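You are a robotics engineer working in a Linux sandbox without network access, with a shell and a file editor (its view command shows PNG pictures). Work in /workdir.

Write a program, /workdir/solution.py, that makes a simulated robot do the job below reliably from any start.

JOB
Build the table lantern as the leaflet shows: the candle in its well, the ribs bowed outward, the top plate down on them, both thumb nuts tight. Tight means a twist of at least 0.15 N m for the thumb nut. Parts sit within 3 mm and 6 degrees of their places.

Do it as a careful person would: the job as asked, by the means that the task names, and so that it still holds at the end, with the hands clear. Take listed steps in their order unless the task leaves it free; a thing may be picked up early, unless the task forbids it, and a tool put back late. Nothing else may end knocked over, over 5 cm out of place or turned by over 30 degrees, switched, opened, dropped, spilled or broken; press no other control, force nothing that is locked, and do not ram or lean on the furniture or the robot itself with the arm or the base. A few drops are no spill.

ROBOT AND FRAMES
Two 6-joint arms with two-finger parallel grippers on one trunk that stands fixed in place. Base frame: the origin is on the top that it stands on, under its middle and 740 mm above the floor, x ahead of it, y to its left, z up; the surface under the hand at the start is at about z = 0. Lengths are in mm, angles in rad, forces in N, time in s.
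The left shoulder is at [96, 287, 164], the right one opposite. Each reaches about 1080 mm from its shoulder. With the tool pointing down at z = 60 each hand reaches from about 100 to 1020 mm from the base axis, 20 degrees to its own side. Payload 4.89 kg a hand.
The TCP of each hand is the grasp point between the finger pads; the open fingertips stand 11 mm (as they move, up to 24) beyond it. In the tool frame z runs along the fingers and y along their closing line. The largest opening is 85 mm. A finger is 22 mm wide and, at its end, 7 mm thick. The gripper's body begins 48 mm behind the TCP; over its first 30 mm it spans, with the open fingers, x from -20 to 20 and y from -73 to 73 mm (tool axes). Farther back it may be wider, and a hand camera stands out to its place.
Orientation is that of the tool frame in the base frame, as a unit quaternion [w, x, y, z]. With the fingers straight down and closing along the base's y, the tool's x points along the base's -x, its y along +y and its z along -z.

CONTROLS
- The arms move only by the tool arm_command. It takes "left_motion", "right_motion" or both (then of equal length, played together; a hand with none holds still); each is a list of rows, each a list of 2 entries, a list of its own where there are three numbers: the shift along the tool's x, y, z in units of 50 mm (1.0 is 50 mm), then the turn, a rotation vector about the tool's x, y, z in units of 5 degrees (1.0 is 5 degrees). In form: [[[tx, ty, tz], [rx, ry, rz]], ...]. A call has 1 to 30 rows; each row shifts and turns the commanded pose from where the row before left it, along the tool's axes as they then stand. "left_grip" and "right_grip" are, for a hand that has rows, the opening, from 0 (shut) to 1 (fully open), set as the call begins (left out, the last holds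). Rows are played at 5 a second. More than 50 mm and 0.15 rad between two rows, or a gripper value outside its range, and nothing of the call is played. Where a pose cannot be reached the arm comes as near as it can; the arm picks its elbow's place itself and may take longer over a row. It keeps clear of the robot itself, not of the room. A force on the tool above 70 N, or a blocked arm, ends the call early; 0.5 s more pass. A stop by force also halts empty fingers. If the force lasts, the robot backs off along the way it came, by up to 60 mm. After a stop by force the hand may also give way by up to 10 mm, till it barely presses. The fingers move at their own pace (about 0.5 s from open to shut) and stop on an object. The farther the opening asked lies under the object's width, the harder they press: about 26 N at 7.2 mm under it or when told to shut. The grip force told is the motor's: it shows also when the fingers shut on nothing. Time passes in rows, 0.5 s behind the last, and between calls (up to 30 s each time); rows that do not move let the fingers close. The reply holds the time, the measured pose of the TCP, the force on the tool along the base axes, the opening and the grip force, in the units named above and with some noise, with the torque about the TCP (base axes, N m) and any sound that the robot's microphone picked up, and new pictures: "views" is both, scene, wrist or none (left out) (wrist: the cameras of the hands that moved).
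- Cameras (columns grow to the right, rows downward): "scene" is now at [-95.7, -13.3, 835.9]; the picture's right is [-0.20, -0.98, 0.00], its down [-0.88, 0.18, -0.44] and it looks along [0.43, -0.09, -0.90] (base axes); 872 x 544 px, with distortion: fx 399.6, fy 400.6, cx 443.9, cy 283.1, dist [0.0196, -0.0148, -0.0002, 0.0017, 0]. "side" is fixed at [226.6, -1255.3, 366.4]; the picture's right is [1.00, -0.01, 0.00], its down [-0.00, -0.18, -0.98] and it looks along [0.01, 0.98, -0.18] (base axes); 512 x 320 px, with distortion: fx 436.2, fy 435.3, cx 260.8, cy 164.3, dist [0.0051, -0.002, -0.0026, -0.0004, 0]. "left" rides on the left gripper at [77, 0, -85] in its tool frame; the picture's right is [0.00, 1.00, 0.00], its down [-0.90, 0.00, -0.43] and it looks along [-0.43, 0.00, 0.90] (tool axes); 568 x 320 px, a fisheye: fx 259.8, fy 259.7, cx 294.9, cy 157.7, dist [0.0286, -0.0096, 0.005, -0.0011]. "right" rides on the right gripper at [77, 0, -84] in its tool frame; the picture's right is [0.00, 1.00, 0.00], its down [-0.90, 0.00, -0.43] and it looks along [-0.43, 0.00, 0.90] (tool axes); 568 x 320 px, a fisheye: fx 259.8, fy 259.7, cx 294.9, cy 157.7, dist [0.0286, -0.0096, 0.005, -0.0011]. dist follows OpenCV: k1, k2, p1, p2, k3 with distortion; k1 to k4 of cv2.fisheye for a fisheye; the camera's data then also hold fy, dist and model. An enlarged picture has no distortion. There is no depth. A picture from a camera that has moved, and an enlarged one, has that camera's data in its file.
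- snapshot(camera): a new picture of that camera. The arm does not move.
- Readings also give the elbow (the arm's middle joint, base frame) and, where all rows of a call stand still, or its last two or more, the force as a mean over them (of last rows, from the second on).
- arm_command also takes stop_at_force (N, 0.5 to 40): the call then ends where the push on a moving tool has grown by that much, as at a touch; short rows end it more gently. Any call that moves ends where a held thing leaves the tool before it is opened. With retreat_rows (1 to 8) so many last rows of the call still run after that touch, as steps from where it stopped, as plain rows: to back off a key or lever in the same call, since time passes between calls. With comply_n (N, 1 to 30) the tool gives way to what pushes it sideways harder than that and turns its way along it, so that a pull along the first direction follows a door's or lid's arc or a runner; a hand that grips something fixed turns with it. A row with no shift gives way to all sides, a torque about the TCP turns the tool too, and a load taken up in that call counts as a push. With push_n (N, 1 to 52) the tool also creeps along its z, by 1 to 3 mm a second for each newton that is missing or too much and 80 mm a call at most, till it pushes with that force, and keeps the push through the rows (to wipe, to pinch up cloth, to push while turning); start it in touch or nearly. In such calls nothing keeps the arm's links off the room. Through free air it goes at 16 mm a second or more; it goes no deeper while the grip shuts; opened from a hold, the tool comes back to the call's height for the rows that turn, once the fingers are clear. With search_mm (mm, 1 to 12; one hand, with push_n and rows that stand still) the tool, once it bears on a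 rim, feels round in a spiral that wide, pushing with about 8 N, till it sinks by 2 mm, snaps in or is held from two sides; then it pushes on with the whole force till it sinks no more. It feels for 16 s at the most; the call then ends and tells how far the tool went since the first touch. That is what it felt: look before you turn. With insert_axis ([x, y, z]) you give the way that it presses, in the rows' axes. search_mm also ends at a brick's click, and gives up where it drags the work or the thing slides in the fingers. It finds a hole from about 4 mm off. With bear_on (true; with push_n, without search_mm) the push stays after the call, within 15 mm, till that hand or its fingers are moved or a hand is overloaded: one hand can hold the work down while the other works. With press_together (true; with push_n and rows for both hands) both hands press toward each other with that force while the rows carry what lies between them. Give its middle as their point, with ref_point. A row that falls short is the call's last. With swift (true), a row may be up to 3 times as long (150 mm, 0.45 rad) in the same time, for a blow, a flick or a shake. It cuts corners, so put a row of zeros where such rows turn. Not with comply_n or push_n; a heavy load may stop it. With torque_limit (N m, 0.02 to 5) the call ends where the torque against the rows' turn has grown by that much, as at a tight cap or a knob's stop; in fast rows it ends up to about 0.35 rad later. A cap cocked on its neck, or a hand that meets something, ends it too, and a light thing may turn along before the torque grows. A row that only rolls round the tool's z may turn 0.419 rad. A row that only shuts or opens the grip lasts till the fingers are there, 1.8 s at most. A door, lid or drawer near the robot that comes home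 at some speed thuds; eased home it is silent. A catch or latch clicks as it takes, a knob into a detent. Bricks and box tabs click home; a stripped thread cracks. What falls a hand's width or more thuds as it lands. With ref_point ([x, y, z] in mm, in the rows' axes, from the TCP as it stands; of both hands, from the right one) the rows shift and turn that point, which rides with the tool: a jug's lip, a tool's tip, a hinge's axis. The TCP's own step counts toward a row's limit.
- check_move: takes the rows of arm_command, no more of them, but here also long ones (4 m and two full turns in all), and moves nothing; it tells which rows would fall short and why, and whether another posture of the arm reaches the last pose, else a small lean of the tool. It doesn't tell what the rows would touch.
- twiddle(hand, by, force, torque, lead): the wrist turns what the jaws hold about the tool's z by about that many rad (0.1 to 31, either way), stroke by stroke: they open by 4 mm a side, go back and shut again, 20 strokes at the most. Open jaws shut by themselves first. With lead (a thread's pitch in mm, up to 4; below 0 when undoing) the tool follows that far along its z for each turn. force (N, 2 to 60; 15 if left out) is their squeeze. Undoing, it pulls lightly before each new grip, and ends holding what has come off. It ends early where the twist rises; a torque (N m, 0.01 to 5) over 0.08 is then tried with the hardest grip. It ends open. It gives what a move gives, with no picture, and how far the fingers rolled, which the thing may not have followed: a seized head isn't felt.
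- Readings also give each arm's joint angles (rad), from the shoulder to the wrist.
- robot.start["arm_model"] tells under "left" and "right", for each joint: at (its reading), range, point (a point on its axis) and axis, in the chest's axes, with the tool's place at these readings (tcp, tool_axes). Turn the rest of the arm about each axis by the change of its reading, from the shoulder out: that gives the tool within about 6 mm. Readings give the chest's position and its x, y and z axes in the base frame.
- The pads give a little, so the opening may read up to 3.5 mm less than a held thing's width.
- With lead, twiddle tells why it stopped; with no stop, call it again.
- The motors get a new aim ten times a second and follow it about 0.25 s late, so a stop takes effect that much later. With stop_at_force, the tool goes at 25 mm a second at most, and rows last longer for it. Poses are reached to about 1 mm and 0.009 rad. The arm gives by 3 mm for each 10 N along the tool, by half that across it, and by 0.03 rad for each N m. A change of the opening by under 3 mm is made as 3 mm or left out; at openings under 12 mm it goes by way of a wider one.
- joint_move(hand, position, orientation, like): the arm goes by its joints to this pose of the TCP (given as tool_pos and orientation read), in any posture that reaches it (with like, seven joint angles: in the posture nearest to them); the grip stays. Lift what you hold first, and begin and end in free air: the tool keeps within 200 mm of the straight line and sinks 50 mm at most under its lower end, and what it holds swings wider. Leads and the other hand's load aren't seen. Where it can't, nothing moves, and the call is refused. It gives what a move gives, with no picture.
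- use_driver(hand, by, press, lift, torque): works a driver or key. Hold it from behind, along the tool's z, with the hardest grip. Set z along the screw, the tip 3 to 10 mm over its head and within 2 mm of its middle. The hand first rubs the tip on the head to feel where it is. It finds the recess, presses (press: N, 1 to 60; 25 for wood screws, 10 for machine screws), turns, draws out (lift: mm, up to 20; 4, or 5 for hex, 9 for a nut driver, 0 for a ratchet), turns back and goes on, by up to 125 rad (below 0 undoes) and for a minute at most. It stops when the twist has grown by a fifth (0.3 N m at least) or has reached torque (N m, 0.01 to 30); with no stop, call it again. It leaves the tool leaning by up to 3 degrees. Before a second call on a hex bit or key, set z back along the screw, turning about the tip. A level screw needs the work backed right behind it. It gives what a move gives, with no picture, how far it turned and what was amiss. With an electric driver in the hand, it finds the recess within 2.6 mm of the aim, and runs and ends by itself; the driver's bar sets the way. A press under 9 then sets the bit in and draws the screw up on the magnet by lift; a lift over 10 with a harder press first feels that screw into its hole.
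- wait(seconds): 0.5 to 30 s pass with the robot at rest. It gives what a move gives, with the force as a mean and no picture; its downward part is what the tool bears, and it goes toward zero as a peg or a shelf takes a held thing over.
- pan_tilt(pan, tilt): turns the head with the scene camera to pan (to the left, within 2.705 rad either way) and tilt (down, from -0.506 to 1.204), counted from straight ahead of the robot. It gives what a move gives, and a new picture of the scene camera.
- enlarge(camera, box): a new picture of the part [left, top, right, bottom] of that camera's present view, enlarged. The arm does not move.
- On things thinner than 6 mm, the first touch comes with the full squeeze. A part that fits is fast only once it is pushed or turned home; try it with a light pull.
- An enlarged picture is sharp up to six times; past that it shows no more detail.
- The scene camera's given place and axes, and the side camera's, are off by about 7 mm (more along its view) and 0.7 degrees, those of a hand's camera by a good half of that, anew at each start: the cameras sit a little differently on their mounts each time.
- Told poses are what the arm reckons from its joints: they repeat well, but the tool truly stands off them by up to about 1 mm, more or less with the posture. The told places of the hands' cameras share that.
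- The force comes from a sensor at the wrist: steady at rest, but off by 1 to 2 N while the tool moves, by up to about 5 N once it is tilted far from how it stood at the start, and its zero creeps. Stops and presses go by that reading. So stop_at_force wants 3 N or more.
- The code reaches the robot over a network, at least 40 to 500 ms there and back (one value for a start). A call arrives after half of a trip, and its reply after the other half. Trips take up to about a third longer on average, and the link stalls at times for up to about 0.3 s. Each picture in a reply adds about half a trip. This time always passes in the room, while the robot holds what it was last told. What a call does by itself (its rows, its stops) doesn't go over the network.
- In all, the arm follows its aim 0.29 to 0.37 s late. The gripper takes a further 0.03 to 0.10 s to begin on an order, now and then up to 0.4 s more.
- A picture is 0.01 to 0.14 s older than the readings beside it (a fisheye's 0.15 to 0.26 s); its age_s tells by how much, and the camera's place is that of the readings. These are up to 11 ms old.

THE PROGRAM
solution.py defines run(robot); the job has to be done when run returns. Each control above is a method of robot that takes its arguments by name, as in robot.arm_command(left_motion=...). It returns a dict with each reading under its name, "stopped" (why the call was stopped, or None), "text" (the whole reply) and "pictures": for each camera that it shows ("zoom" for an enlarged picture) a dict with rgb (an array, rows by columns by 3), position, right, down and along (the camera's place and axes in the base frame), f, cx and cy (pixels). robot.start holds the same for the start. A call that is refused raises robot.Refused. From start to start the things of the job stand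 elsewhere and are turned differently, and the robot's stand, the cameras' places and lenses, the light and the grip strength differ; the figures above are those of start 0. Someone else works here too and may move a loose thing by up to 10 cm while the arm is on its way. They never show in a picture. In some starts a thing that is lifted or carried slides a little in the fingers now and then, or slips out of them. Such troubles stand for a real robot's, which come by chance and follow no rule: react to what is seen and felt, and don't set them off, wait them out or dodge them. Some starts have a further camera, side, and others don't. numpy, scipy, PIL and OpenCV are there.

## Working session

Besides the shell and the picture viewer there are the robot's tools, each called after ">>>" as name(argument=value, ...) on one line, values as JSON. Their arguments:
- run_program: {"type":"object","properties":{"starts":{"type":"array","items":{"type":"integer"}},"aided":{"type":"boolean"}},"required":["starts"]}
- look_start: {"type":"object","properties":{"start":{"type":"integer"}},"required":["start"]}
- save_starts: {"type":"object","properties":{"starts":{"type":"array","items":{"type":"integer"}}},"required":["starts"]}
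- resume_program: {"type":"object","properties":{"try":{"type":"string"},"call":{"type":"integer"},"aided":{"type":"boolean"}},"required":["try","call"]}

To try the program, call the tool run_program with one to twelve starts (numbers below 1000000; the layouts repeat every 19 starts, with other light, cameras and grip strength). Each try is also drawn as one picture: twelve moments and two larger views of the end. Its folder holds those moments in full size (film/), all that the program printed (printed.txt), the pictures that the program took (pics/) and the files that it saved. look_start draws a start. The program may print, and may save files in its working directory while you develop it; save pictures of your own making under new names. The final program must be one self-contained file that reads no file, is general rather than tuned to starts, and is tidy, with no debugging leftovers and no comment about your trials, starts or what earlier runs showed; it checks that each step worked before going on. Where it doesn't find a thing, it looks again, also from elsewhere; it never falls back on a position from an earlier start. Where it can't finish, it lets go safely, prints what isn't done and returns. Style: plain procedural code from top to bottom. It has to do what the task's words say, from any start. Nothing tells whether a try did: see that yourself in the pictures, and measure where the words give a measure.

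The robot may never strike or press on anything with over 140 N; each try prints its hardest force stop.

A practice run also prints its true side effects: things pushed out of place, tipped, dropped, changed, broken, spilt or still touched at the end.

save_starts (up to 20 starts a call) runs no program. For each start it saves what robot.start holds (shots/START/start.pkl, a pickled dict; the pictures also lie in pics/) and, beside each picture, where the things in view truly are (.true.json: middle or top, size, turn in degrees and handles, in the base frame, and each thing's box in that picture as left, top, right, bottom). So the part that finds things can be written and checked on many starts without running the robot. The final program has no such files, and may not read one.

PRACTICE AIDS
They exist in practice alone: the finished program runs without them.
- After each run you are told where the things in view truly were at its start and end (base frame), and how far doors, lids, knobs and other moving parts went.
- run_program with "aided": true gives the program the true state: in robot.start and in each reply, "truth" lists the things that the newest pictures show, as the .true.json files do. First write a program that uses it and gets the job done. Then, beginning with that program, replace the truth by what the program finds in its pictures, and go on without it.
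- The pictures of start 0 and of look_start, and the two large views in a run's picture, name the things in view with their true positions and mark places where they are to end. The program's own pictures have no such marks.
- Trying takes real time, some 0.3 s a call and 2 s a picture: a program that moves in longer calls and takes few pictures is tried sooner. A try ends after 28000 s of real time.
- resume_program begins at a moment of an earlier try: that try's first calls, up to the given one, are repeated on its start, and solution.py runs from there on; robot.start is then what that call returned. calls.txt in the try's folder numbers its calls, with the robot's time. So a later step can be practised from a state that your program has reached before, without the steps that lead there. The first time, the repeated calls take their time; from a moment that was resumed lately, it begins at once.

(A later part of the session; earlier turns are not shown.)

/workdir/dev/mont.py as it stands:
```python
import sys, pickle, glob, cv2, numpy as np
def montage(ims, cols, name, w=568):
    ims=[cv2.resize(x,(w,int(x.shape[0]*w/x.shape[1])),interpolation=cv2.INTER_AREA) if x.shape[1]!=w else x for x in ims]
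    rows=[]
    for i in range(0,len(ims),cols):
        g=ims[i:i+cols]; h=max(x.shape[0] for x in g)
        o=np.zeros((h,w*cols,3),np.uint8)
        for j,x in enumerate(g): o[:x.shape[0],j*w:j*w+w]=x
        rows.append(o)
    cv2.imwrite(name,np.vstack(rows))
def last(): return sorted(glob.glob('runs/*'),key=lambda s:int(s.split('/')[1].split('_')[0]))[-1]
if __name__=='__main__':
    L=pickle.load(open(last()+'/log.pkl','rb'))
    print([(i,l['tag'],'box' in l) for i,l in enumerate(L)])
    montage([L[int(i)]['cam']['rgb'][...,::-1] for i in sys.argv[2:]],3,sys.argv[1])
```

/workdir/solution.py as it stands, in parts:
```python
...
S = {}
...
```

```bash
mkdir -p /workdir/src; cd /workdir; cat > src/p1_arm.py <<'E'
"""Builds the table lantern: candle, six ribs, top plate, two thumb nuts.

Lengths are in mm and angles in rad. A pose is a 4 x 4 matrix in the base frame.
"""
import cv2
import numpy as np
from scipy.spatial.transform import Rotation

HANDS = ('left', 'right')
OTHER = {'left': 'right', 'right': 'left'}
DOWN = np.diag([-1.0, 1.0, -1.0, 1.0])
STILL = [[[0, 0, 0], [0, 0, 0]]]

readings = {}   # the robot's newest readings
arms = {}       # per hand: the arm's shape, commanded pose, opening, camera and load
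things = {}     # per part: its kind and its pose, as last seen
room = {}       # the walls and whatever else stays put
dice = np.random.default_rng(0)


class Trouble(Exception):
    """A step did not go as it should."""


# ---------------------------------------------------------------- poses

def shift(x=0.0, y=0.0, z=0.0):
    pose = np.eye(4)
    pose[:3, 3] = x, y, z
    return pose


def turn(x=0.0, y=0.0, z=0.0):
    pose = np.eye(4)
    pose[:3, :3] = Rotation.from_rotvec([x, y, z]).as_matrix()
    return pose


def inverse(pose):
    return np.linalg.inv(pose)


def apply(pose, points):
    return np.asarray(points) @ pose[:3, :3].T + pose[:3, 3]


def unit(vectors):
    return vectors / (np.linalg.norm(vectors, axis=-1, keepdims=True) + 1e-12)


def rotvec(pose):
    return Rotation.from_matrix(pose[..., :3, :3]).as_rotvec()


def yaw_of(pose):
    return np.arctan2(pose[1, 0], pose[0, 0])


def apart(a, b):
    """Distance and angle between two poses."""
    return np.linalg.norm(a[:3, 3] - b[:3, 3]), np.linalg.norm(rotvec(inverse(a) @ b))


def straight(a, b, step):
    """Poses from a (left out) to b along a line, at most step apart."""
    distance, angle = apart(a, b)
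    count = max(1, int(np.ceil(max(distance / step, angle / min(0.14, step / 150)))))
    spin, way = rotvec(inverse(a) @ b), b[:3, 3] - a[:3, 3]
    return [shift(*way * k / count) @ a @ turn(*spin * k / count) for k in range(1, count + 1)]


# ---------------------------------------------------------------- the arms' shape

def arm_shape(start, hand):
    """Link lengths and joint ranges, from the robot's own model."""
    model = start['arm_model'][hand]
    points, axes = np.array(model['point']), np.array(model['axis'])
    in_plane = points - np.outer((points - points[0]) @ axes[1], axes[1])
    return dict(foot=points[0] + start['chest position'], side=np.sign(axes[0][2]),
                upper=np.linalg.norm(in_plane[3] - in_plane[1]),
                fore=np.linalg.norm(in_plane[4] - in_plane[3]),
                offset=(points[5] - points[0]) @ axes[1],
                wrist=abs((points[6] - points[5]) @ axes[5]),
                tool=abs((model['tcp'] - points[5]) @ axes[6]),
                range=np.delete(np.array(model['range']), 2, 0))


def joints_for(hand, poses):
    """The six joint angles for each pose; NaN where it is out of reach."""
    arm = arms[hand]
    poses = np.reshape(poses, (-1, 4, 4))
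    x, z = poses[:, :3, 0], poses[:, :3, 2]
    wrist = poses[:, :3, 3] - arm['tool'] * z - arm['foot']
    with np.errstate(invalid='ignore'):
        heading = np.arctan2(wrist[:, 1], wrist[:, 0]) - np.arcsin(arm['offset'] / np.hypot(*wrist[:, :2].T))
        ahead = np.c_[np.cos(heading), np.sin(heading), 0 * heading]
        across = np.cross([0, 0, 1.0], ahead)
        link = unit(np.cross(z, across))
        reach = wrist - arm['wrist'] * link
        out, up = (reach * ahead).sum(1), reach[:, 2]
        elbow = np.arccos((out**2 + up**2 - arm['upper']**2 - arm['fore']**2) / (2 * arm['upper'] * arm['fore']))
    lean = np.arctan2(out, up) - np.arctan2(arm['fore'] * np.sin(elbow), arm['upper'] + arm['fore'] * np.cos(elbow))
    pitch = lean + elbow + np.arctan2(link[:, 2], (link * ahead).sum(1))
    swing = np.arccos(arm['side'] * (z * across).sum(1))
    roll = np.arctan2(-(x * np.cross(z, link)).sum(1), -(x * link).sum(1))
    return np.c_[arm['side'] * heading, lean, elbow, pitch, swing, arm['side'] * roll]


def posture(hand, joints):
    """The tool's poses and the arm's links (end, end, radius) at these joint angles."""
    arm = arms[hand]
    heading, lean, elbow, pitch, swing, roll = np.reshape(joints, (-1, 6)).T[..., None]
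    side, up = arm['side'], np.array([0, 0, 1.0])
    ahead = np.hstack([np.cos(heading), side * np.sin(heading), 0 * heading])
    inward = side * np.cross(up, ahead)
    foot = arm['foot'] + 0 * ahead
    bend = foot + arm['upper'] * (np.sin(lean) * ahead + np.cos(lean) * up)
    end = bend + arm['fore'] * (np.sin(lean + elbow) * ahead + np.cos(lean + elbow) * up)
    link = np.cos(lean + elbow - pitch) * ahead - np.sin(lean + elbow - pitch) * up
    z = np.cos(swing) * inward + side * np.sin(swing) * np.cross(inward, link)
    x = -np.cos(roll) * link - side * np.sin(roll) * np.cross(z, link)
    knuckle = end + abs(arm['offset']) * inward
    wrist = knuckle + arm['wrist'] * link
    poses = np.tile(np.eye(4), (len(z), 1, 1))
    poses[:, :3] = np.stack([x, np.cross(z, x), z, wrist + arm['tool'] * z], axis=2)
    links = [(foot - 130 * up, foot + 15 * up, 76), (foot, foot + 160 * inward, 68),
             (foot + 138 * inward, bend + 138 * inward, 60), (bend + 160 * inward, bend, 66),
             (bend + 7 * inward, end + 7 * inward, 52), (end - 20 * inward, knuckle, 48),
             (knuckle - 30 * link, wrist, 48), (wrist - 30 * z, wrist + (arm['tool'] - 110) * z, 44)]
    return poses, links


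def finger_tip(width):
    """How far the fingertips stand beyond the TCP at this opening."""
    return np.sqrt(57.5**2 - (width / 2 - 5.7)**2) - 33.0


def hand_boxes(width):
    """The gripper and its camera as boxes (low corner, high corner) in the tool frame."""
    face, tip = width / 2, finger_tip(width)
    knee = tip - 44.5
    finger = np.array([[[-11, face, knee + 5], [11, face + 7, tip]],
                       [[-7.5, face, knee], [7.5, face + 13.5, tip - 6]],
                       [[-14.5, face, knee - 13], [14.5, face + 20, knee + 4]],
                       [[-14, face, knee - 13], [14, face + 32, knee - 1]],
                       [[-14, 0, knee - 28], [14, face / 2 + 52, knee - 13]],
                       [[-14, 0, -95], [14, face / 4 + 64, knee - 28]],
                       [[-19.5, 0, -90], [19.5, max(face + 14, 20), knee - 8]]])
    mirrored = np.sort(finger * [1, -1, 1], axis=1)
    return np.vstack([finger, mirrored, [[[-58, -38, -125], [38, 38, -78]], [[30, -22, -115], [100, 22, -76]]]])


# ---------------------------------------------------------------- keeping clear

def beads(a, b, radius, step):
    """Balls (x, y, z, radius) strung from a to b."""
    count = int(np.linalg.norm(np.subtract(b, a)) / step) + 2
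    return np.c_[np.linspace(a, b, count), np.full(count, radius)]


def placed(pose, balls):
    return np.c_[apply(pose, balls[:, :3]), balls[:, 3]]


def arm_balls(hand, joints, width=85.0):
    """An arm with its hand and its load, as balls."""
    poses, links = posture(hand, joints)
    balls = [beads(a[0], b[0], radius + 15, 30) for a, b, radius in links]
    palm = [beads([0, -45, -65], [0, 45, -65], 42, 30), beads([0, 0, -95], [78, 0, -95], 40, 30),
            beads([0, -width / 2, 10], [0, -width / 2 - 15, -30], 24, 15),
            beads([0, width / 2, 10], [0, width / 2 + 15, -30], 24, 15)]
    return np.vstack(balls + [placed(poses[0], np.vstack(palm))])


def obstacles(hand, skip=(), other_arm=True):
    """All that this hand's arm has to keep clear of, as balls."""
    balls = list(room['fixed'].values())
    balls += [placed(thing['pose'], BALLS[thing['kind']]) for name, thing in things.items()
              if name not in skip and name != arms[hand]['load']]
    other = OTHER[hand]
    if other_arm:
        balls.append(arm_balls(other, joints_for(other, arms[other]['aim']), arms[other]['width']))
    else:
        balls.append(beads(arms[other]['foot'] - [0, 0, 130], arms[other]['foot'] + [0, 0, 15], 90, 30))
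    return np.vstack(balls)


def link_gap(a, b, points):
    """Distances from points (n or 1, m, 3) to the segments from a to b (n, 3)."""
    way, to = (b - a)[:, None], points - a[:, None]
    along = np.clip((to * way).sum(2) / (way * way).sum(2), 0, 1)
    return np.linalg.norm(to - along[..., None] * way, axis=2)


def clearance(hand, joints, balls, width, load=None):
    """For each posture, the room that the hand, its load (balls in the tool frame) and the arm have to spare."""
    joints = np.reshape(joints, (-1, 6))
    low, high = arms[hand]['range'].T
    valid = ((joints > low + 0.05) & (joints < high - 0.05)).all(1) & (joints[:, 2] > 0.3) & (abs(joints[:, 4] - np.pi / 2) < 1.25)
    result = np.full(len(joints), -1000.0)
    if not valid.any():
        return result
    poses, links = posture(hand, joints[valid])
    boxes = hand_boxes(width)
    corners = np.array([[box[i, 0], box[j, 1], box[k, 2], 0] for box in boxes for i, j, k in np.ndindex(2, 2, 2)])
    outer = corners if load is None else np.vstack([corners, load])
    points = outer[:, :3] @ poses[:, :3, :3].transpose(0, 2, 1) + poses[:, None, :3, 3]
    gaps = [(points[..., 2] - outer[:, 3]).min(1), (room['walls'] - points[..., :2]).min((1, 2)) - 15]
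    for index, (a, b, radius) in enumerate(links):
        if index > 0:
            gaps.append((link_gap(a, b, balls[None, :, :3]) - balls[:, 3]).min(1) - radius - 5)
            gaps.append((room['walls'] - np.maximum(a, b)[:, :2]).min(1) - radius - 10)
            gaps.append(np.minimum(a, b)[:, 2] - radius - 10)
        if index < 5:
            gaps.append((link_gap(a, b, points) - outer[:, 3]).min(1) - radius - 15)
        if index < 3:
            gaps += [link_gap(a, b, np.stack([c, d], 1)).min(1) - radius - size - 10 for c, d, size in links[5:]]
    gaps = np.min(gaps, axis=0)
    for index, pose in enumerate(poses):
        near = placed(inverse(pose), balls)
        near = near[np.linalg.norm(near[:, :3], axis=1) - near[:, 3] < 190]
        if len(near):
            outside = np.maximum(boxes[:, None, 0] - near[:, :3], near[:, :3] - boxes[:, None, 1])
            distance = np.linalg.norm(np.maximum(outside, 0), axis=2) + np.minimum(outside.max(2), 0)
            gaps[index] = min(gaps[index], (distance - near[:, 3]).min())
            if load is not None:
                distance = np.linalg.norm(load[:, None, :3] - near[:, :3], axis=2)
                gaps[index] = min(gaps[index], (distance - near[:, 3] - load[:, 3:]).min())
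    result[valid] = gaps
    return result


def load_balls(hand):
    name = arms[hand]['load']
    return None if name is None else placed(arms[hand]['hold'], BALLS[things[name]['kind']][::3])


def sweep(hand, joints, step):
    """Postures along straight joint moves through these, the tool going at most step (or a row's turn) between them."""
    postures = []
    for a, b in zip(joints, joints[1:]):
        fine = np.linspace(a, b, 60)
        poses = posture(hand, fine)[0]
        lengths = np.linalg.norm(np.diff(poses[:, :3, 3], axis=0), axis=1) / step
        angles = np.linalg.norm(rotvec(inverse(poses[:-1]) @ poses[1:]), axis=1) / 0.14
        gone = np.r_[0, np.cumsum(np.maximum(np.maximum(lengths, angles), abs(b - a).max() / 59 / 0.2) + 1e-9)]
        shares = np.interp(np.linspace(0, gone[-1], int(gone[-1]) + 2), gone, np.linspace(0, 1, 60))
        postures += [a + share * (b - a) for share in shares[1:]]
    return np.array(postures)


def find_route(hand, goal, balls):
    """Postures that lead from where the arm is to the goal pose without touching anything, or None."""
    arm = arms[hand]
    width, load = arm['width'], load_balls(hand)
    ends = joints_for(hand, [arm['aim'], goal])
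    spare = clearance(hand, ends, balls, width, load)
    if spare[1] < 0:
        return None
    needed = min(12.0, spare.min() - 1)
    known = {}

    def free(a, b):
        key = (a.tobytes(), b.tobytes())
        if key not in known:
            postures = sweep(hand, [a, b], 15) if np.isfinite(a + b).all() else None
            known[key] = postures is not None and all(
                clearance(hand, postures[k::4], balls, width, load).min(initial=needed) >= needed for k in (2, 0, 1, 3))
        return known[key]

    def raised(pose, height):
        return shift(z=max(0, height - pose[2, 3])) @ pose

    routes = [[ends[0], *joints_for(hand, [raised(arm['aim'], height), raised(goal, height)]), ends[1]]
              for height in (0, 120, 200, 260, 330, 400, 480)]
    for route in routes:
        if all(free(a, b) for a, b in zip(route, route[1:])):
            return route
    exits = [[route[k] for route in routes if free(ends[k - 1], route[k])] for k in (1, 2)]
    for attempt in range(300 if all(exits) else 0):
        first, last = (options[dice.integers(len(options))] for options in exits)
        via = first + dice.random() * (last - first) + dice.normal(size=6) * [0.5, 0.4, 0.5, 0, 0, 0.5]
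        via[3] += via[1] + via[2] - (first + last)[1:3].sum() / 2 + (first + last)[3] / 2 - via[3]
        if clearance(hand, via, balls, width, load)[0] >= needed and free(first, via) and free(via, last):
            return [ends[0], first, via, last, ends[1]]
    return None


# ---------------------------------------------------------------- moving

def note(reply):
    readings.update({key: value for key, value in reply.items() if key != 'pictures'})
    return reply


def tool_pose(hand):
    w, x, y, z = readings[hand + '_orientation']
    pose = shift(*readings[hand + '_tool_pos'])
    pose[:3, :3] = Rotation.from_quat([x, y, z, w]).as_matrix()
    return pose


def play(robot, hand, poses, **options):
    """Leads the tool through the poses. Returns why it was stopped, or None."""
    arm = arms[hand]
    for first in range(0, len(poses), 30):
        chain = np.array([arm['aim'], *poses[first:first + 30]])
        steps = inverse(chain[:-1]) @ chain[1:]
        rows = [[(step[:3, 3] / 50).tolist(), (np.degrees(rotvec(step)) / 5).tolist()] for step in steps]
        reply = note(robot.arm_command(**{hand + '_motion': rows}, **options))
        arm['aim'] = chain[-1]
        if reply['stopped']:
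            arm['aim'] = tool_pose(hand)
            return reply['stopped']
    return None


def slide(robot, hand, goal, step=40, **options):
    """Moves the tool to the goal in a straight line. Returns why it was stopped, or None."""
    return play(robot, hand, straight(arms[hand]['aim'], goal, step), **options)


def set_fingers(robot, hand, width):
    note(robot.arm_command(**{hand + '_motion': STILL * 2, hand + '_grip': width / 85}))
    arms[hand]['width'] = max(readings[hand + '_width'], 0.0)


def travel(robot, hand, goal):
    """Takes the tool to the goal pose by a free way."""
    route = find_route(hand, goal, obstacles(hand))
    if route is None:
        raise Trouble(f'the {hand} arm has no free way')
    stopped = play(robot, hand, posture(hand, sweep(hand, route, 45))[0])
    distance, angle = apart(tool_pose(hand), goal)
    if stopped or distance > 5 or angle > 0.03:
        raise Trouble(f'the {hand} arm did not get there: {stopped}')


E
cat > src/p2_parts.py <<'E'
# ---------------------------------------------------------------- the parts, each in its own frame

ROD_RADIUS, ROD_TOP, SLOT_RADIUS, BASE_TOP, WELL_FLOOR = 53.0, 156.0, 48.0, 18.0, 6.0
RIB_HEIGHT, TENON = 120.0, 11.5


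def polygon(radius, corners, z=0.0):
    angles = np.arange(corners) * 2 * np.pi / corners
    return np.c_[radius * np.cos(angles), radius * np.sin(angles), np.full(corners, z)]


def rib_line(across, heights):
    """Points of a rib's middle plane: across runs from -1 (hollow edge) to 1 (bowed edge); its foot is at z = 0."""
    bow = np.sin(np.pi * heights / RIB_HEIGHT)
    return np.c_[16 * bow + across * (14 - 3.5 * bow), 0 * heights, heights]


def slab(radius, z, size):
    """A hexagonal plate as balls of this size."""
    rings = [polygon(r, 6, z) for r in np.arange(radius - size * 0.6, 0, -18)]
    return np.vstack([beads(a, b, size, 12)[1:] for ring in rings for a, b in zip(ring, np.roll(ring, 1, 0))])


def with_radius(points, radius):
    return np.c_[points, np.full(len(points), radius)]


BALLS = {
    'base': np.vstack([slab(82, 9, 9)] + [beads([x, 0, 20], [x, 0, ROD_TOP - 2], 2.5, 4) for x in (-ROD_RADIUS, ROD_RADIUS)]),
    'top': np.vstack([slab(76, 3, 3)] + [beads([0, -33, z], [0, 33, z], 3, 6) for z in (12, 24, 36, 45)]),
    'rib': np.vstack([with_radius(rib_line(across, np.linspace(2, RIB_HEIGHT - 2, 22)), 3) for across in (-0.78, 0, 0.78)]
                     + [beads([-5, 0, 3 - TENON], [5, 0, 3 - TENON], 3, 5), beads([-3, 0, RIB_HEIGHT + 2], [3, 0, RIB_HEIGHT + 2], 3, 5)]),
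    'candle': np.vstack([with_radius(polygon(13, 10, z), 6) for z in (6, 19, 32, 45)] + [beads([0, 0, 52], [0, 0, 64], 5, 5)]),
    'nut': np.vstack([with_radius(polygon(8, 10, 10), 5), [[0, 0, 6, 6]]]),
}


E
cat > dev/e7.py <<'E'
import pickle
LOG = []
def snap(robot, hand, tag, box=None):
    r = robot.snapshot(camera=hand) if box is None else robot.enlarge(camera=hand, box=box)
    c = r['pictures'][hand if box is None else 'zoom']
    LOG.append(dict(tag=tag, hand=hand, cam=c, box=box, aim=arms[hand]['aim'], r=dict(readings)))
    return c
def setup(robot):
    note(robot.start)
    for hand in HANDS:
        arms[hand] = arm_shape(robot.start, hand)
        arms[hand].update(aim=tool_pose(hand), width=85.0, load=None)
    balls = np.vstack([arm_balls(h, joints_for(h, arms[h]['aim'])) for h in HANDS])
    room['walls'] = np.maximum((balls[:, :2] + balls[:, 3:]).max(0), [560, 530])
    room['fixed'] = {'mast': np.vstack([beads([-10, 0, 0], [-10, 0, 70], 75, 30), beads([-20, 0, 70], [-110, 0, 840], 45, 30)])}
def run(robot):
    np.set_printoptions(suppress=True, precision=3, linewidth=160)
    setup(robot)
    log = open('log.txt', 'w')
    print(room['walls'], file=log)
    for hand in HANDS:
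        print(joints_for(hand, arms[hand]['aim']), readings[hand + '_joint angles'], apart(posture(hand, joints_for(hand, arms[hand]['aim']))[0][0], arms[hand]['aim']), file=log)
        p = arms[hand]['aim']
        slide(robot, hand, shift(z=max(350 - p[2, 3], 5)) @ p, **{hand + '_grip': 0.1})
    for hand, y, yaws in (('right', -190, (0, 90, 160)), ('left', 170, (0, -90, -160))):
        travel(robot, hand, shift(380, y, 350) @ DOWN)
    for hand, y, yaws in (('right', -190, (-70, 0, 90, 170)), ('left', 170, (70, 0, -90, -170))):
        for yaw in yaws:
            travel(robot, hand, shift(380, y, 350) @ turn(z=np.radians(yaw)) @ DOWN)
            snap(robot, hand, 'survey')
            print(joints_for(hand, arms[hand]['aim']), readings[hand + '_joint angles'], readings['clock'], file=log)
    pickle.dump(LOG, open('log.pkl', 'wb'))
E
cat src/p1_arm.py src/p2_parts.py dev/e7.py > solution.py
cat > dev/fake.py <<'E'
import sys, pickle, numpy as np, time
sys.path.insert(0, '/workdir')
from scipy.spatial.transform import Rotation
import solution as S
class Fake:
    def __init__(s, n):
        s.start = pickle.load(open(f'/workdir/shots/{n}/start.pkl', 'rb')); s.r = dict(s.start); s.n = 0
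    def arm_command(s, **k):
        for h in ('left', 'right'):
            if h + '_motion' in k:
                S.readings.update(s.r); T = S.tool_pose(h)
                assert len(k[h + '_motion']) <= 30
                for t, r in k[h + '_motion']:
                    assert np.linalg.norm(t) <= 1 and np.linalg.norm(r) * 5 <= np.degrees(0.15), (t, r)
                    T = T @ S.shift(*np.array(t) * 50) @ S.turn(*np.radians(r) * 5); s.n += 1
                q = Rotation.from_matrix(T[:3, :3]).as_quat()
                s.r[h + '_tool_pos'] = T[:3, 3].tolist(); s.r[h + '_orientation'] = [q[3], *q[:3]]
                if h + '_grip' in k: s.r[h + '_width'] = k[h + '_grip'] * 85
        return dict(s.r)
    def snapshot(s, camera): return s.start
if __name__ == '__main__':
    for n in range(19):
        t = time.time(); f = Fake(n)
        try: S.run(f); print(n, f.n, round(time.time() - t, 1), S.room['walls'].round())
        except S.Trouble as e: print(n, e)
E
cd tmp && python3 ../dev/fake.py; cat log.txt
```

```text
0 115 0.2 [610. 596.]
1 119 0.2 [712. 625.]
2 124 0.2 [717. 745.]
3 114 0.2 [619. 548.]
4 113 0.2 [576. 539.]
5 the left arm has no free way
6 117 0.2 [576. 639.]
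7 114 0.2 [657. 537.]
8 the left arm has no free way
9 the left arm has no free way
10 120 0.2 [716. 614.]
11 the left arm has no free way
12 the left arm has no free way
13 the left arm has no free way
14 118 0.2 [576. 537.]
15 118 0.2 [716. 613.]
16 116 0.2 [576. 627.]
17 118 0.2 [649. 657.]
18 the left arm has no free way
[620.4 530. ]
[[0.138 0.002 1.841 1.843 1.571 0.138]] [0.138, 0.002, 0.0, 1.841, 1.843, 1.571, 0.138] (np.float64(9.997217413143568e-11), np.float64(6.123233995736767e-17))
[[0.014 0.031 1.708 1.739 1.571 0.014]] [0.014, 0.03, 0.0, 1.709, 1.74, 1.571, 0.014] (np.float64(1.0005450962255025e-10), np.float64(6.123233995736766e-17))
```

```bash
cd /workdir; python3 - <<'E'
s=open('dev/e7.py').read()
s=s.replace("(balls[:, :2] + balls[:, 3:]).max(0), [560, 530])","(balls[:, :2] + balls[:, 3:]).max(0) - 30, [570, 530])")
s=s.replace("shift(380, y, 350)","shift(450, y, 350)").replace("'right', -190","'right', -230").replace("'left', 170","'left', 110").replace("(70, 0, -90, -170)","(90, 0, -90, -170)").replace("(-70, 0, 90, 170)","(-90, 0, 90, 170)")
open('dev/e7.py','w').write(s)
E
cat src/p1_arm.py src/p2_parts.py dev/e7.py > solution.py; cd tmp && python3 ../dev/fake.py; cat log.txt
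```

```text
0 128 0.2 [580. 566.]
1 130 0.2 [682. 595.]
2 136 0.2 [687. 715.]
3 126 0.2 [589. 530.]
4 126 0.2 [570. 530.]
5 123 0.2 [586. 530.]
6 128 0.1 [570. 609.]
7 125 0.2 [627. 530.]
8 123 0.2 [665. 530.]
9 122 0.2 [595. 530.]
10 131 0.2 [686. 584.]
11 122 0.2 [640. 530.]
12 122 0.2 [578. 530.]
13 122 0.2 [640. 530.]
14 130 0.2 [570. 530.]
15 129 0.2 [686. 583.]
16 127 0.2 [570. 597.]
17 132 0.2 [619. 627.]
18 123 0.2 [590. 530.]
[590.4 530. ]
[[0.138 0.002 1.841 1.843 1.571 0.138]] [0.138, 0.002, 0.0, 1.841, 1.843, 1.571, 0.138] (np.float64(9.997217413143568e-11), np.float64(6.123233995736767e-17))
[[0.014 0.031 1.708 1.739 1.571 0.014]] [0.014, 0.03, 0.0, 1.709, 1.74, 1.571, 0.014] (np.float64(1.0005450962255025e-10), np.float64(6.123233995736766e-17))
[[ 0.14  -0.187  1.731  1.544  1.571  1.71 ]] [0.014, 0.03, 0.0, 1.709, 1.74, 1.571, 0.014] 0.0
[[ 0.14  -0.187  1.731  1.544  1.571  0.14 ]] [0.014, 0.03, 0.0, 1.709, 1.74, 1.571, 0.014] 0.0
[[ 0.14  -0.187  1.731  1.544  1.571 -1.431]] [0.014, 0.03, 0.0, 1.709, 1.74, 1.571, 0.014] 0.0
[[ 0.14  -0.187  1.731  1.544  1.571 -2.827]] [0.014, 0.03, 0.0, 1.709, 1.74, 1.571, 0.014] 0.0
[[ 0.399 -0.029  1.591  1.563  1.571  1.97 ]] [0.138, 0.002, 0.0, 1.841, 1.843, 1.571, 0.138] 0.0
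[[ 0.399 -0.029  1.591  1.563  1.571  0.399]] [0.138, 0.002, 0.0, 1.841, 1.843, 1.571, 0.138] 0.0
[[ 0.399 -0.029  1.591  1.563  1.571 -1.172]] [0.138, 0.002, 0.0, 1.841, 1.843, 1.571, 0.138] 0.0
[[ 0.399 -0.029  1.591  1.563  1.571 -2.568]] [0.138, 0.002, 0.0, 1.841, 1.843, 1.571, 0.138] 0.0
```

>>> run_program(starts=[1,2,4,6,10,12,13,14,17,18])

```text
start 1: the program ran to its end; ended at 35 s after 20 calls; force stops 0; side effects: none; picture: runs/010_start1/film.png
truly, at the start (base frame, mm): lantern base middle [253.0, 64.0, 78.0], turned -133.0 degrees; electric candle middle [449.0, 237.0, 35.0], turned 85.0 degrees; lantern rib middle [320.0, 226.0, 75.0], turned 90.0 degrees; lantern rib middle [365.0, 226.0, 75.0], turned 90.0 degrees; lantern rib middle [410.0, 226.0, 75.0], turned 90.0 degrees; lantern rib middle [320.0, -127.0, 75.0], turned -90.0 degrees; lantern rib middle [365.0, -127.0, 75.0], turned -90.0 degrees; lantern rib middle [410.0, -127.0, 75.0], turned -90.0 degrees; top plate middle [262.0, -285.0, 24.0], turned 76.0 degrees; thumb nut middle [431.0, 361.0, 8.0], turned -83.0 degrees; thumb nut middle [202.0, 225.0, 8.0], turned 94.0 degrees; leaflet middle [587.0, -25.0, 133.0], turned -79.0 degrees
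truly, at the end (base frame, mm): lantern base middle [253.0, 64.0, 78.0], turned -133.0 degrees; electric candle middle [449.0, 237.0, 35.0], turned 85.0 degrees; lantern rib middle [320.0, 226.0, 75.0], turned 90.0 degrees; lantern rib middle [365.0, 226.0, 75.0], turned 90.0 degrees; lantern rib middle [410.0, 226.0, 75.0], turned 90.0 degrees; lantern rib middle [320.0, -127.0, 75.0], turned -90.0 degrees; lantern rib middle [365.0, -127.0, 75.0], turned -90.0 degrees; lantern rib middle [410.0, -127.0, 75.0], turned -90.0 degrees; top plate middle [262.0, -285.0, 24.0], turned 76.0 degrees; thumb nut middle [431.0, 361.0, 8.0], turned -83.0 degrees; thumb nut middle [202.0, 225.0, 8.0], turned 94.0 degrees; leaflet middle [587.0, -25.0, 133.0], turned -79.0 degrees; axle cap middle [390.0, -470.0, 9.0], turned -90.0 degrees; axle cap middle [330.0, -475.0, 9.0], turned -90.0 degrees

start 2: the program ran to its end; ended at 40 s after 20 calls; force stops 0; side effects: none; picture: runs/010_start2/film.png
truly, at the start (base frame, mm): lantern base middle [265.0, 156.0, 78.0], turned -17.0 degrees; electric candle middle [462.0, 222.0, 35.0], turned 6.0 degrees; lantern rib middle [320.0, 327.0, 75.0], turned 90.0 degrees; lantern rib middle [365.0, 327.0, 75.0], turned 90.0 degrees; lantern rib middle [410.0, 327.0, 75.0], turned 90.0 degrees; lantern rib middle [320.0, -27.0, 75.0], turned -90.0 degrees; lantern rib middle [365.0, -27.0, 75.0], turned -90.0 degrees; lantern rib middle [410.0, -27.0, 75.0], turned -90.0 degrees; top plate middle [488.0, -180.0, 24.0], turned 10.0 degrees; thumb nut middle [490.0, 320.0, 8.0], turned 140.0 degrees; thumb nut middle [310.0, 469.0, 8.0], turned -127.0 degrees; axle cap middle [390.0, -370.0, 9.0],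 turned -90.0 degrees; green gear middle [405.0, -455.0, 10.0], turned 180.0 degrees; leaflet middle [629.0, -650.0, 133.0], turned -90.0 degrees; axle cap middle [330.0, -375.0, 9.0], turned -90.0 degrees
truly, at the end (base frame, mm): lantern base middle [265.0, 156.0, 78.0], turned -17.0 degrees; electric candle middle [462.0, 222.0, 35.0], turned 6.0 degrees; lantern rib middle [320.0, 327.0, 75.0], turned 90.0 degrees; lantern rib middle [365.0, 327.0, 75.0], turned 90.0 degrees; lantern rib middle [410.0, 327.0, 75.0], turned 90.0 degrees; lantern rib middle [320.0, -27.0, 75.0], turned -90.0 degrees; lantern rib middle [365.0, -27.0, 75.0], turned -90.0 degrees; lantern rib middle [410.0, -27.0, 75.0], turned -90.0 degrees; top plate middle [488.0, -180.0, 24.0], turned 10.0 degrees; thumb nut middle [490.0, 320.0, 8.0], turned 140.0 degrees; thumb nut middle [310.0, 469.0, 8.0], turned -127.0 degrees; leaflet middle [624.0, 149.0, 133.0], turned -91.0 degrees; axle cap middle [390.0, -370.0, 9.0], turned -90.0 degrees; axle cap middle [330.0, -375.0, 9.0], turned -90.0 degrees; green gear middle [405.0, -455.0, 10.0], turned 180.0 degrees; blue gear middle [315.0, -460.0, 10.0], turned 110.0 degrees

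start 4: the program ran to its end; ended at 38 s after 20 calls; force stops 0; side effects: none; picture: runs/010_start4/film.png
truly, at the start (base frame, mm): lantern base middle [162.0, 113.0, 78.0], turned -175.0 degrees; electric candle middle [162.0, 271.0, 35.0], turned -66.0 degrees; lantern rib middle [220.0, 327.0, 75.0], turned 90.0 degrees; lantern rib middle [265.0, 327.0, 75.0], turned 90.0 degrees; lantern rib middle [310.0, 327.0, 75.0], turned 90.0 degrees; lantern rib middle [220.0, -27.0, 75.0], turned -90.0 degrees; lantern rib middle [265.0, -27.0, 75.0], turned -90.0 degrees; lantern rib middle [310.0, -27.0, 75.0], turned -90.0 degrees; top plate middle [353.0, -237.0, 24.0], turned 137.0 degrees; thumb nut middle [234.0, 535.0, 8.0], turned -165.0 degrees; thumb nut middle [245.0, 249.0, 8.0], turned -176.0 degrees; axle cap middle [290.0, -370.0, 9.0], turned -90.0 degrees; green gear middle [305.0, -455.0, 10.0], turned 180.0 degrees; leaflet middle [521.0, 109.0, 133.0], turned -92.0 degrees; axle cap middle [230.0, -375.0, 9.0], turned -90.0 degrees; leaflet middle [529.0, -650.0, 133.0], turned -90.0 degrees
truly, at the end (base frame, mm): lantern base middle [162.0, 113.0, 78.0], turned -175.0 degrees; electric candle middle [162.0, 271.0, 35.0], turned -66.0 degrees; lantern rib middle [220.0, 327.0, 75.0], turned 90.0 degrees; lantern rib middle [265.0, 327.0, 75.0], turned 90.0 degrees; lantern rib middle [310.0, 327.0, 75.0], turned 90.0 degrees; lantern rib middle [220.0, -27.0, 75.0], turned -90.0 degrees; lantern rib middle [265.0, -27.0, 75.0], turned -90.0 degrees; lantern rib middle [310.0, -27.0, 75.0], turned -90.0 degrees; top plate middle [353.0, -237.0, 24.0], turned 137.0 degrees; thumb nut middle [234.0, 535.0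, 8.0], turned -165.0 degrees; thumb nut middle [245.0, 249.0, 8.0], turned -176.0 degrees; leaflet middle [521.0, 109.0, 133.0], turned -92.0 degrees; axle cap middle [290.0, -370.0, 9.0], turned -90.0 degrees; axle cap middle [230.0, -375.0, 9.0], turned -90.0 degrees; green gear middle [305.0, -455.0, 10.0], turned 180.0 degrees

start 6: the program ran to its end; ended at 35 s after 20 calls; force stops 0; side effects: none; picture: runs/010_start6/film.png
truly, at the start (base frame, mm): lantern base middle [312.0, 120.0, 78.0], turned 97.0 degrees; electric candle middle [260.0, 454.0, 35.0], turned -115.0 degrees; lantern rib middle [220.0, 327.0, 75.0], turned 90.0 degrees; lantern rib middle [265.0, 327.0, 75.0], turned 90.0 degrees; lantern rib middle [310.0, 327.0, 75.0], turned 90.0 degrees; lantern rib middle [220.0, -27.0, 75.0], turned -90.0 degrees; lantern rib middle [265.0, -27.0, 75.0], turned -90.0 degrees; lantern rib middle [310.0, -27.0, 75.0], turned -90.0 degrees; top plate middle [265.0, -173.0, 24.0], turned 103.0 degrees; thumb nut middle [331.0, 246.0, 8.0], turned -46.0 degrees; thumb nut middle [404.0, 446.0, 8.0], turned -11.0 degrees; axle cap middle [290.0, -370.0, 9.0], turned -90.0 degrees; green gear middle [305.0, -455.0, 10.0], turned 180.0 degrees; axle cap middle [230.0, -375.0, 9.0], turned -90.0 degrees; leaflet middle [529.0, -650.0, 133.0], turned -90.0 degrees; leaflet middle [513.0, 103.0, 133.0], turned -92.0 degrees
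truly, at the end (base frame, mm): lantern base middle [312.0, 120.0, 78.0], turned 97.0 degrees; electric candle middle [260.0, 454.0, 35.0], turned -115.0 degrees; lantern rib middle [220.0, 327.0, 75.0], turned 90.0 degrees; lantern rib middle [265.0, 327.0, 75.0], turned 90.0 degrees; lantern rib middle [310.0, 327.0, 75.0], turned 90.0 degrees; lantern rib middle [220.0, -27.0, 75.0], turned -90.0 degrees; lantern rib middle [265.0, -27.0, 75.0], turned -90.0 degrees; lantern rib middle [310.0, -27.0, 75.0], turned -90.0 degrees; top plate middle [265.0, -173.0, 24.0], turned 103.0 degrees; thumb nut middle [331.0, 246.0, 8.0], turned -46.0 degrees; thumb nut middle [404.0, 446.0, 8.0], turned -11.0 degrees; leaflet middle [513.0, 103.0, 133.0], turned -92.0 degrees; axle cap middle [290.0, -370.0, 9.0], turned -90.0 degrees; axle cap middle [230.0, -375.0, 9.0], turned -90.0 degrees; green gear middle [305.0, -455.0, 10.0], turned 180.0 degrees

start 10: the program ran to its end; ended at 39 s after 20 calls; force stops 0; side effects: none; picture: runs/010_start10/film.png
truly, at the start (base frame, mm): lantern base middle [312.0, 136.0, 78.0], turned -127.0 degrees; electric candle middle [163.0, 310.0, 35.0], turned -127.0 degrees; lantern rib middle [320.0, 277.0, 75.0], turned 90.0 degrees; lantern rib middle [365.0, 277.0, 75.0], turned 90.0 degrees; lantern rib middle [410.0, 277.0, 75.0], turned 90.0 degrees; lantern rib middle [320.0, -77.0, 75.0], turned -90.0 degrees; lantern rib middle [365.0, -77.0, 75.0], turned -90.0 degrees; lantern rib middle [410.0, -77.0, 75.0], turned -90.0 degrees; top plate middle [492.0, -260.0, 24.0], turned -54.0 degrees; thumb nut middle [450.0, 325.0, 8.0], turned -39.0 degrees; thumb nut middle [476.0, 460.0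, 8.0], turned 116.0 degrees; axle cap middle [390.0, -420.0, 9.0], turned -90.0 degrees; leaflet middle [631.0, 116.0, 133.0], turned -89.0 degrees; green gear middle [405.0, -505.0, 10.0], turned 180.0 degrees; axle cap middle [330.0, -425.0, 9.0], turned -90.0 degrees
truly, at the end (base frame, mm): lantern base middle [312.0, 136.0, 78.0], turned -127.0 degrees; electric candle middle [163.0, 310.0, 35.0], turned -127.0 degrees; lantern rib middle [320.0, 277.0, 75.0], turned 90.0 degrees; lantern rib middle [365.0, 277.0, 75.0], turned 90.0 degrees; lantern rib middle [410.0, 277.0, 75.0], turned 90.0 degrees; lantern rib middle [320.0, -77.0, 75.0], turned -90.0 degrees; lantern rib middle [365.0, -77.0, 75.0], turned -90.0 degrees; lantern rib middle [410.0, -77.0, 75.0], turned -90.0 degrees; top plate middle [492.0, -260.0, 24.0], turned -54.0 degrees; thumb nut middle [450.0, 325.0, 8.0], turned -39.0 degrees; thumb nut middle [476.0, 460.0, 8.0], turned 116.0 degrees; leaflet middle [631.0, 116.0, 133.0], turned -89.0 degrees; axle cap middle [390.0, -420.0, 9.0], turned -90.0 degrees; axle cap middle [330.0, -425.0, 9.0], turned -90.0 degrees; green gear middle [405.0, -505.0, 10.0], turned 180.0 degrees

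start 12: the program ran to its end; ended at 40 s after 20 calls; force stops 0; side effects: none; picture: runs/010_start12/film.png
truly, at the start (base frame, mm): lantern base middle [362.0, 39.0, 78.0], turned 77.0 degrees; electric candle middle [402.0, 328.0, 35.0], turned -179.0 degrees; lantern rib middle [320.0, 176.0, 75.0], turned 90.0 degrees; lantern rib middle [365.0, 176.0, 75.0], turned 90.0 degrees; lantern rib middle [410.0, 176.0, 75.0], turned 90.0 degrees; lantern rib middle [320.0, -177.0, 75.0], turned -90.0 degrees; lantern rib middle [365.0, -177.0, 75.0], turned -90.0 degrees; lantern rib middle [410.0, -177.0, 75.0], turned -90.0 degrees; top plate middle [423.0, -343.0, 24.0], turned -175.0 degrees; thumb nut middle [371.0, 268.0, 8.0], turned -74.0 degrees; thumb nut middle [124.0, 280.0, 8.0], turned 96.0 degrees; leaflet middle [609.0, 71.0, 133.0], turned -95.0 degrees
truly, at the end (base frame, mm): lantern base middle [362.0, 39.0, 78.0], turned 77.0 degrees; electric candle middle [402.0, 328.0, 35.0], turned -179.0 degrees; lantern rib middle [320.0, 176.0, 75.0], turned 90.0 degrees; lantern rib middle [365.0, 176.0, 75.0], turned 90.0 degrees; lantern rib middle [410.0, 176.0, 75.0], turned 90.0 degrees; lantern rib middle [320.0, -177.0, 75.0], turned -90.0 degrees; lantern rib middle [365.0, -177.0, 75.0], turned -90.0 degrees; lantern rib middle [410.0, -177.0, 75.0], turned -90.0 degrees; top plate middle [423.0, -343.0, 24.0], turned -175.0 degrees; thumb nut middle [371.0, 268.0, 8.0], turned -74.0 degrees; thumb nut middle [124.0, 280.0, 8.0], turned 96.0 degrees; leaflet middle [609.0, 71.0, 133.0], turned -95.0 degrees

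start 13: the program ran to its end; ended at 37 s after 20 calls; force stops 0; side effects: none; picture: runs/010_start13/film.png
truly, at the start (base frame, mm): lantern base middle [354.0, -83.0, 78.0], turned 119.0 degrees; electric candle middle [383.0, 262.0, 35.0], turned -64.0 degrees; lantern rib middle [270.0, 127.0, 75.0], turned 90.0 degrees; lantern rib middle [315.0, 127.0, 75.0], turned 90.0 degrees; lantern rib middle [360.0, 127.0, 75.0], turned 90.0 degrees; lantern rib middle [270.0, -227.0, 75.0], turned -90.0 degrees; lantern rib middle [315.0, -227.0, 75.0], turned -90.0 degrees; lantern rib middle [360.0, -227.0, 75.0], turned -90.0 degrees; top plate middle [290.0, -418.0, 24.0], turned -25.0 degrees; thumb nut middle [192.0, 227.0, 8.0], turned 146.0 degrees; thumb nut middle [335.0, 58.0, 8.0], turned -155.0 degrees; leaflet middle [579.0, -50.0, 133.0], turned -90.0 degrees; axle cap middle [340.0, -570.0, 9.0], turned -90.0 degrees; axle cap middle [280.0, -575.0, 9.0], turned -90.0 degrees
truly, at the end (base frame, mm): lantern base middle [354.0, -83.0, 78.0], turned 119.0 degrees; electric candle middle [383.0, 262.0, 35.0], turned -64.0 degrees; lantern rib middle [270.0, 127.0, 75.0], turned 90.0 degrees; lantern rib middle [315.0, 127.0, 75.0], turned 90.0 degrees; lantern rib middle [360.0, 127.0, 75.0], turned 90.0 degrees; lantern rib middle [270.0, -227.0, 75.0], turned -90.0 degrees; lantern rib middle [315.0, -227.0, 75.0], turned -90.0 degrees; lantern rib middle [360.0, -227.0, 75.0], turned -90.0 degrees; top plate middle [290.0, -418.0, 24.0], turned -25.0 degrees; thumb nut middle [192.0, 227.0, 8.0], turned 146.0 degrees; thumb nut middle [335.0, 58.0, 8.0], turned -155.0 degrees; leaflet middle [579.0, -50.0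, 133.0], turned -90.0 degrees

start 14: the program ran to its end; ended at 38 s after 20 calls; force stops 0; side effects: none; picture: runs/010_start14/film.png
truly, at the start (base frame, mm): lantern base middle [211.0, 127.0, 78.0], turned 54.0 degrees; electric candle middle [87.0, 276.0, 35.0], turned -87.0 degrees; lantern rib middle [220.0, 327.0, 75.0], turned 90.0 degrees; lantern rib middle [265.0, 327.0, 75.0], turned 90.0 degrees; lantern rib middle [310.0, 327.0, 75.0], turned 90.0 degrees; lantern rib middle [220.0, -27.0, 75.0], turned -90.0 degrees; lantern rib middle [265.0, -27.0, 75.0], turned -90.0 degrees; lantern rib middle [310.0, -27.0, 75.0], turned -90.0 degrees; top plate middle [230.0, -170.0, 24.0], turned -96.0 degrees; thumb nut middle [151.0, 337.0, 8.0], turned 15.0 degrees; thumb nut middle [361.0, 351.0, 8.0], turned -116.0 degrees; axle cap middle [290.0, -370.0, 9.0], turned -90.0 degrees; green gear middle [305.0, -455.0, 10.0], turned 180.0 degrees; leaflet middle [529.0, 150.0, 133.0], turned -90.0 degrees; axle cap middle [230.0, -375.0, 9.0], turned -90.0 degrees; leaflet middle [529.0, -650.0, 133.0], turned -90.0 degrees
truly, at the end (base frame, mm): lantern base middle [211.0, 127.0, 78.0], turned 54.0 degrees; electric candle middle [87.0, 276.0, 35.0], turned -87.0 degrees; lantern rib middle [220.0, 327.0, 75.0], turned 90.0 degrees; lantern rib middle [265.0, 327.0, 75.0], turned 90.0 degrees; lantern rib middle [310.0, 327.0, 75.0], turned 90.0 degrees; lantern rib middle [220.0, -27.0, 75.0], turned -90.0 degrees; lantern rib middle [265.0, -27.0, 75.0], turned -90.0 degrees; lantern rib middle [310.0, -27.0, 75.0], turned -90.0 degrees; top plate middle [230.0, -170.0, 24.0], turned -96.0 degrees; thumb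 nut middle [151.0, 337.0, 8.0], turned 15.0 degrees; thumb nut middle [361.0, 351.0, 8.0], turned -116.0 degrees; leaflet middle [529.0, 150.0, 133.0], turned -90.0 degrees; axle cap middle [290.0, -370.0, 9.0], turned -90.0 degrees; axle cap middle [230.0, -375.0, 9.0], turned -90.0 degrees; green gear middle [305.0, -455.0, 10.0], turned 180.0 degrees

start 17: the program ran to its end; ended at 40 s after 20 calls; force stops 0; side effects: none; picture: runs/010_start17/film.png
truly, at the start (base frame, mm): lantern base middle [207.0, 102.0, 78.0], turned -168.0 degrees; electric candle middle [276.0, 358.0, 35.0], turned 29.0 degrees; lantern rib middle [220.0, 226.0, 75.0], turned 90.0 degrees; lantern rib middle [265.0, 226.0, 75.0], turned 90.0 degrees; lantern rib middle [310.0, 226.0, 75.0], turned 90.0 degrees; lantern rib middle [220.0, -127.0, 75.0], turned -90.0 degrees; lantern rib middle [265.0, -127.0, 75.0], turned -90.0 degrees; lantern rib middle [310.0, -127.0, 75.0], turned -90.0 degrees; top plate middle [274.0, -270.0, 24.0], turned 96.0 degrees; thumb nut middle [67.0, 126.0, 8.0], turned -50.0 degrees; thumb nut middle [274.0, 432.0, 8.0], turned -92.0 degrees; leaflet middle [513.0, 69.0, 133.0], turned -88.0 degrees
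truly, at the end (base frame, mm): lantern base middle [207.0, 102.0, 78.0], turned -168.0 degrees; electric candle middle [276.0, 358.0, 35.0], turned 29.0 degrees; lantern rib middle [220.0, 226.0, 75.0], turned 90.0 degrees; lantern rib middle [265.0, 226.0, 75.0], turned 90.0 degrees; lantern rib middle [310.0, 226.0, 75.0], turned 90.0 degrees; lantern rib middle [220.0, -127.0, 75.0], turned -90.0 degrees; lantern rib middle [265.0, -127.0, 75.0], turned -90.0 degrees; lantern rib middle [310.0, -127.0, 75.0], turned -90.0 degrees; top plate middle [274.0, -270.0, 24.0], turned 96.0 degrees; thumb nut middle [67.0, 126.0, 8.0], turned -50.0 degrees; thumb nut middle [274.0, 432.0, 8.0], turned -92.0 degrees; leaflet middle [513.0, 69.0, 133.0], turned -88.0 degrees; axle cap middle [290.0, -470.0, 9.0], turned -90.0 degrees

start 18: the program ran to its end; ended at 34 s after 20 calls; force stops 0; side effects: none; picture: runs/010_start18/film.png
truly, at the start (base frame, mm): lantern base middle [251.0, -22.0, 78.0], turned -131.0 degrees; electric candle middle [105.0, 166.0, 35.0], turned -116.0 degrees; lantern rib middle [270.0, 176.0, 75.0], turned 90.0 degrees; lantern rib middle [315.0, 176.0, 75.0], turned 90.0 degrees; lantern rib middle [360.0, 176.0, 75.0], turned 90.0 degrees; lantern rib middle [270.0, -177.0, 75.0], turned -90.0 degrees; lantern rib middle [315.0, -177.0, 75.0], turned -90.0 degrees; lantern rib middle [360.0, -177.0, 75.0], turned -90.0 degrees; top plate middle [249.0, -379.0, 24.0], turned -23.0 degrees; thumb nut middle [313.0, 249.0, 8.0], turned 160.0 degrees; thumb nut middle [533.0, 270.0, 8.0], turned 39.0 degrees; leaflet middle [542.0, -4.0, 133.0], turned -89.0 degrees; axle cap middle [340.0, -520.0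, 9.0], turned -90.0 degrees
truly, at the end (base frame, mm): lantern base middle [251.0, -22.0, 78.0], turned -131.0 degrees; electric candle middle [105.0, 166.0, 35.0], turned -116.0 degrees; lantern rib middle [270.0, 176.0, 75.0], turned 90.0 degrees; lantern rib middle [315.0, 176.0, 75.0], turned 90.0 degrees; lantern rib middle [360.0, 176.0, 75.0], turned 90.0 degrees; lantern rib middle [270.0, -177.0, 75.0], turned -90.0 degrees; lantern rib middle [315.0, -177.0, 75.0], turned -90.0 degrees; lantern rib middle [360.0, -177.0, 75.0], turned -90.0 degrees; top plate middle [249.0, -379.0, 24.0], turned -23.0 degrees; thumb nut middle [313.0, 249.0, 8.0], turned 160.0 degrees; thumb nut middle [533.0, 270.0, 8.0], turned 39.0 degrees; leaflet middle [542.0, -4.0, 133.0], turned -89.0 degrees
```

```bash
cd /workdir; python3 - <<'E'
import sys,pickle; sys.path.insert(0,'dev')
from mont import *
ims=[]
for s in (14,12):
    L=pickle.load(open(f'runs/010_start{s}/log.pkl','rb'))
    ims+=[l['cam']['rgb'][...,::-1] for l in L]
montage(ims,4,'tmp/a.png',w=500)
E
```

```text
(no output)
```

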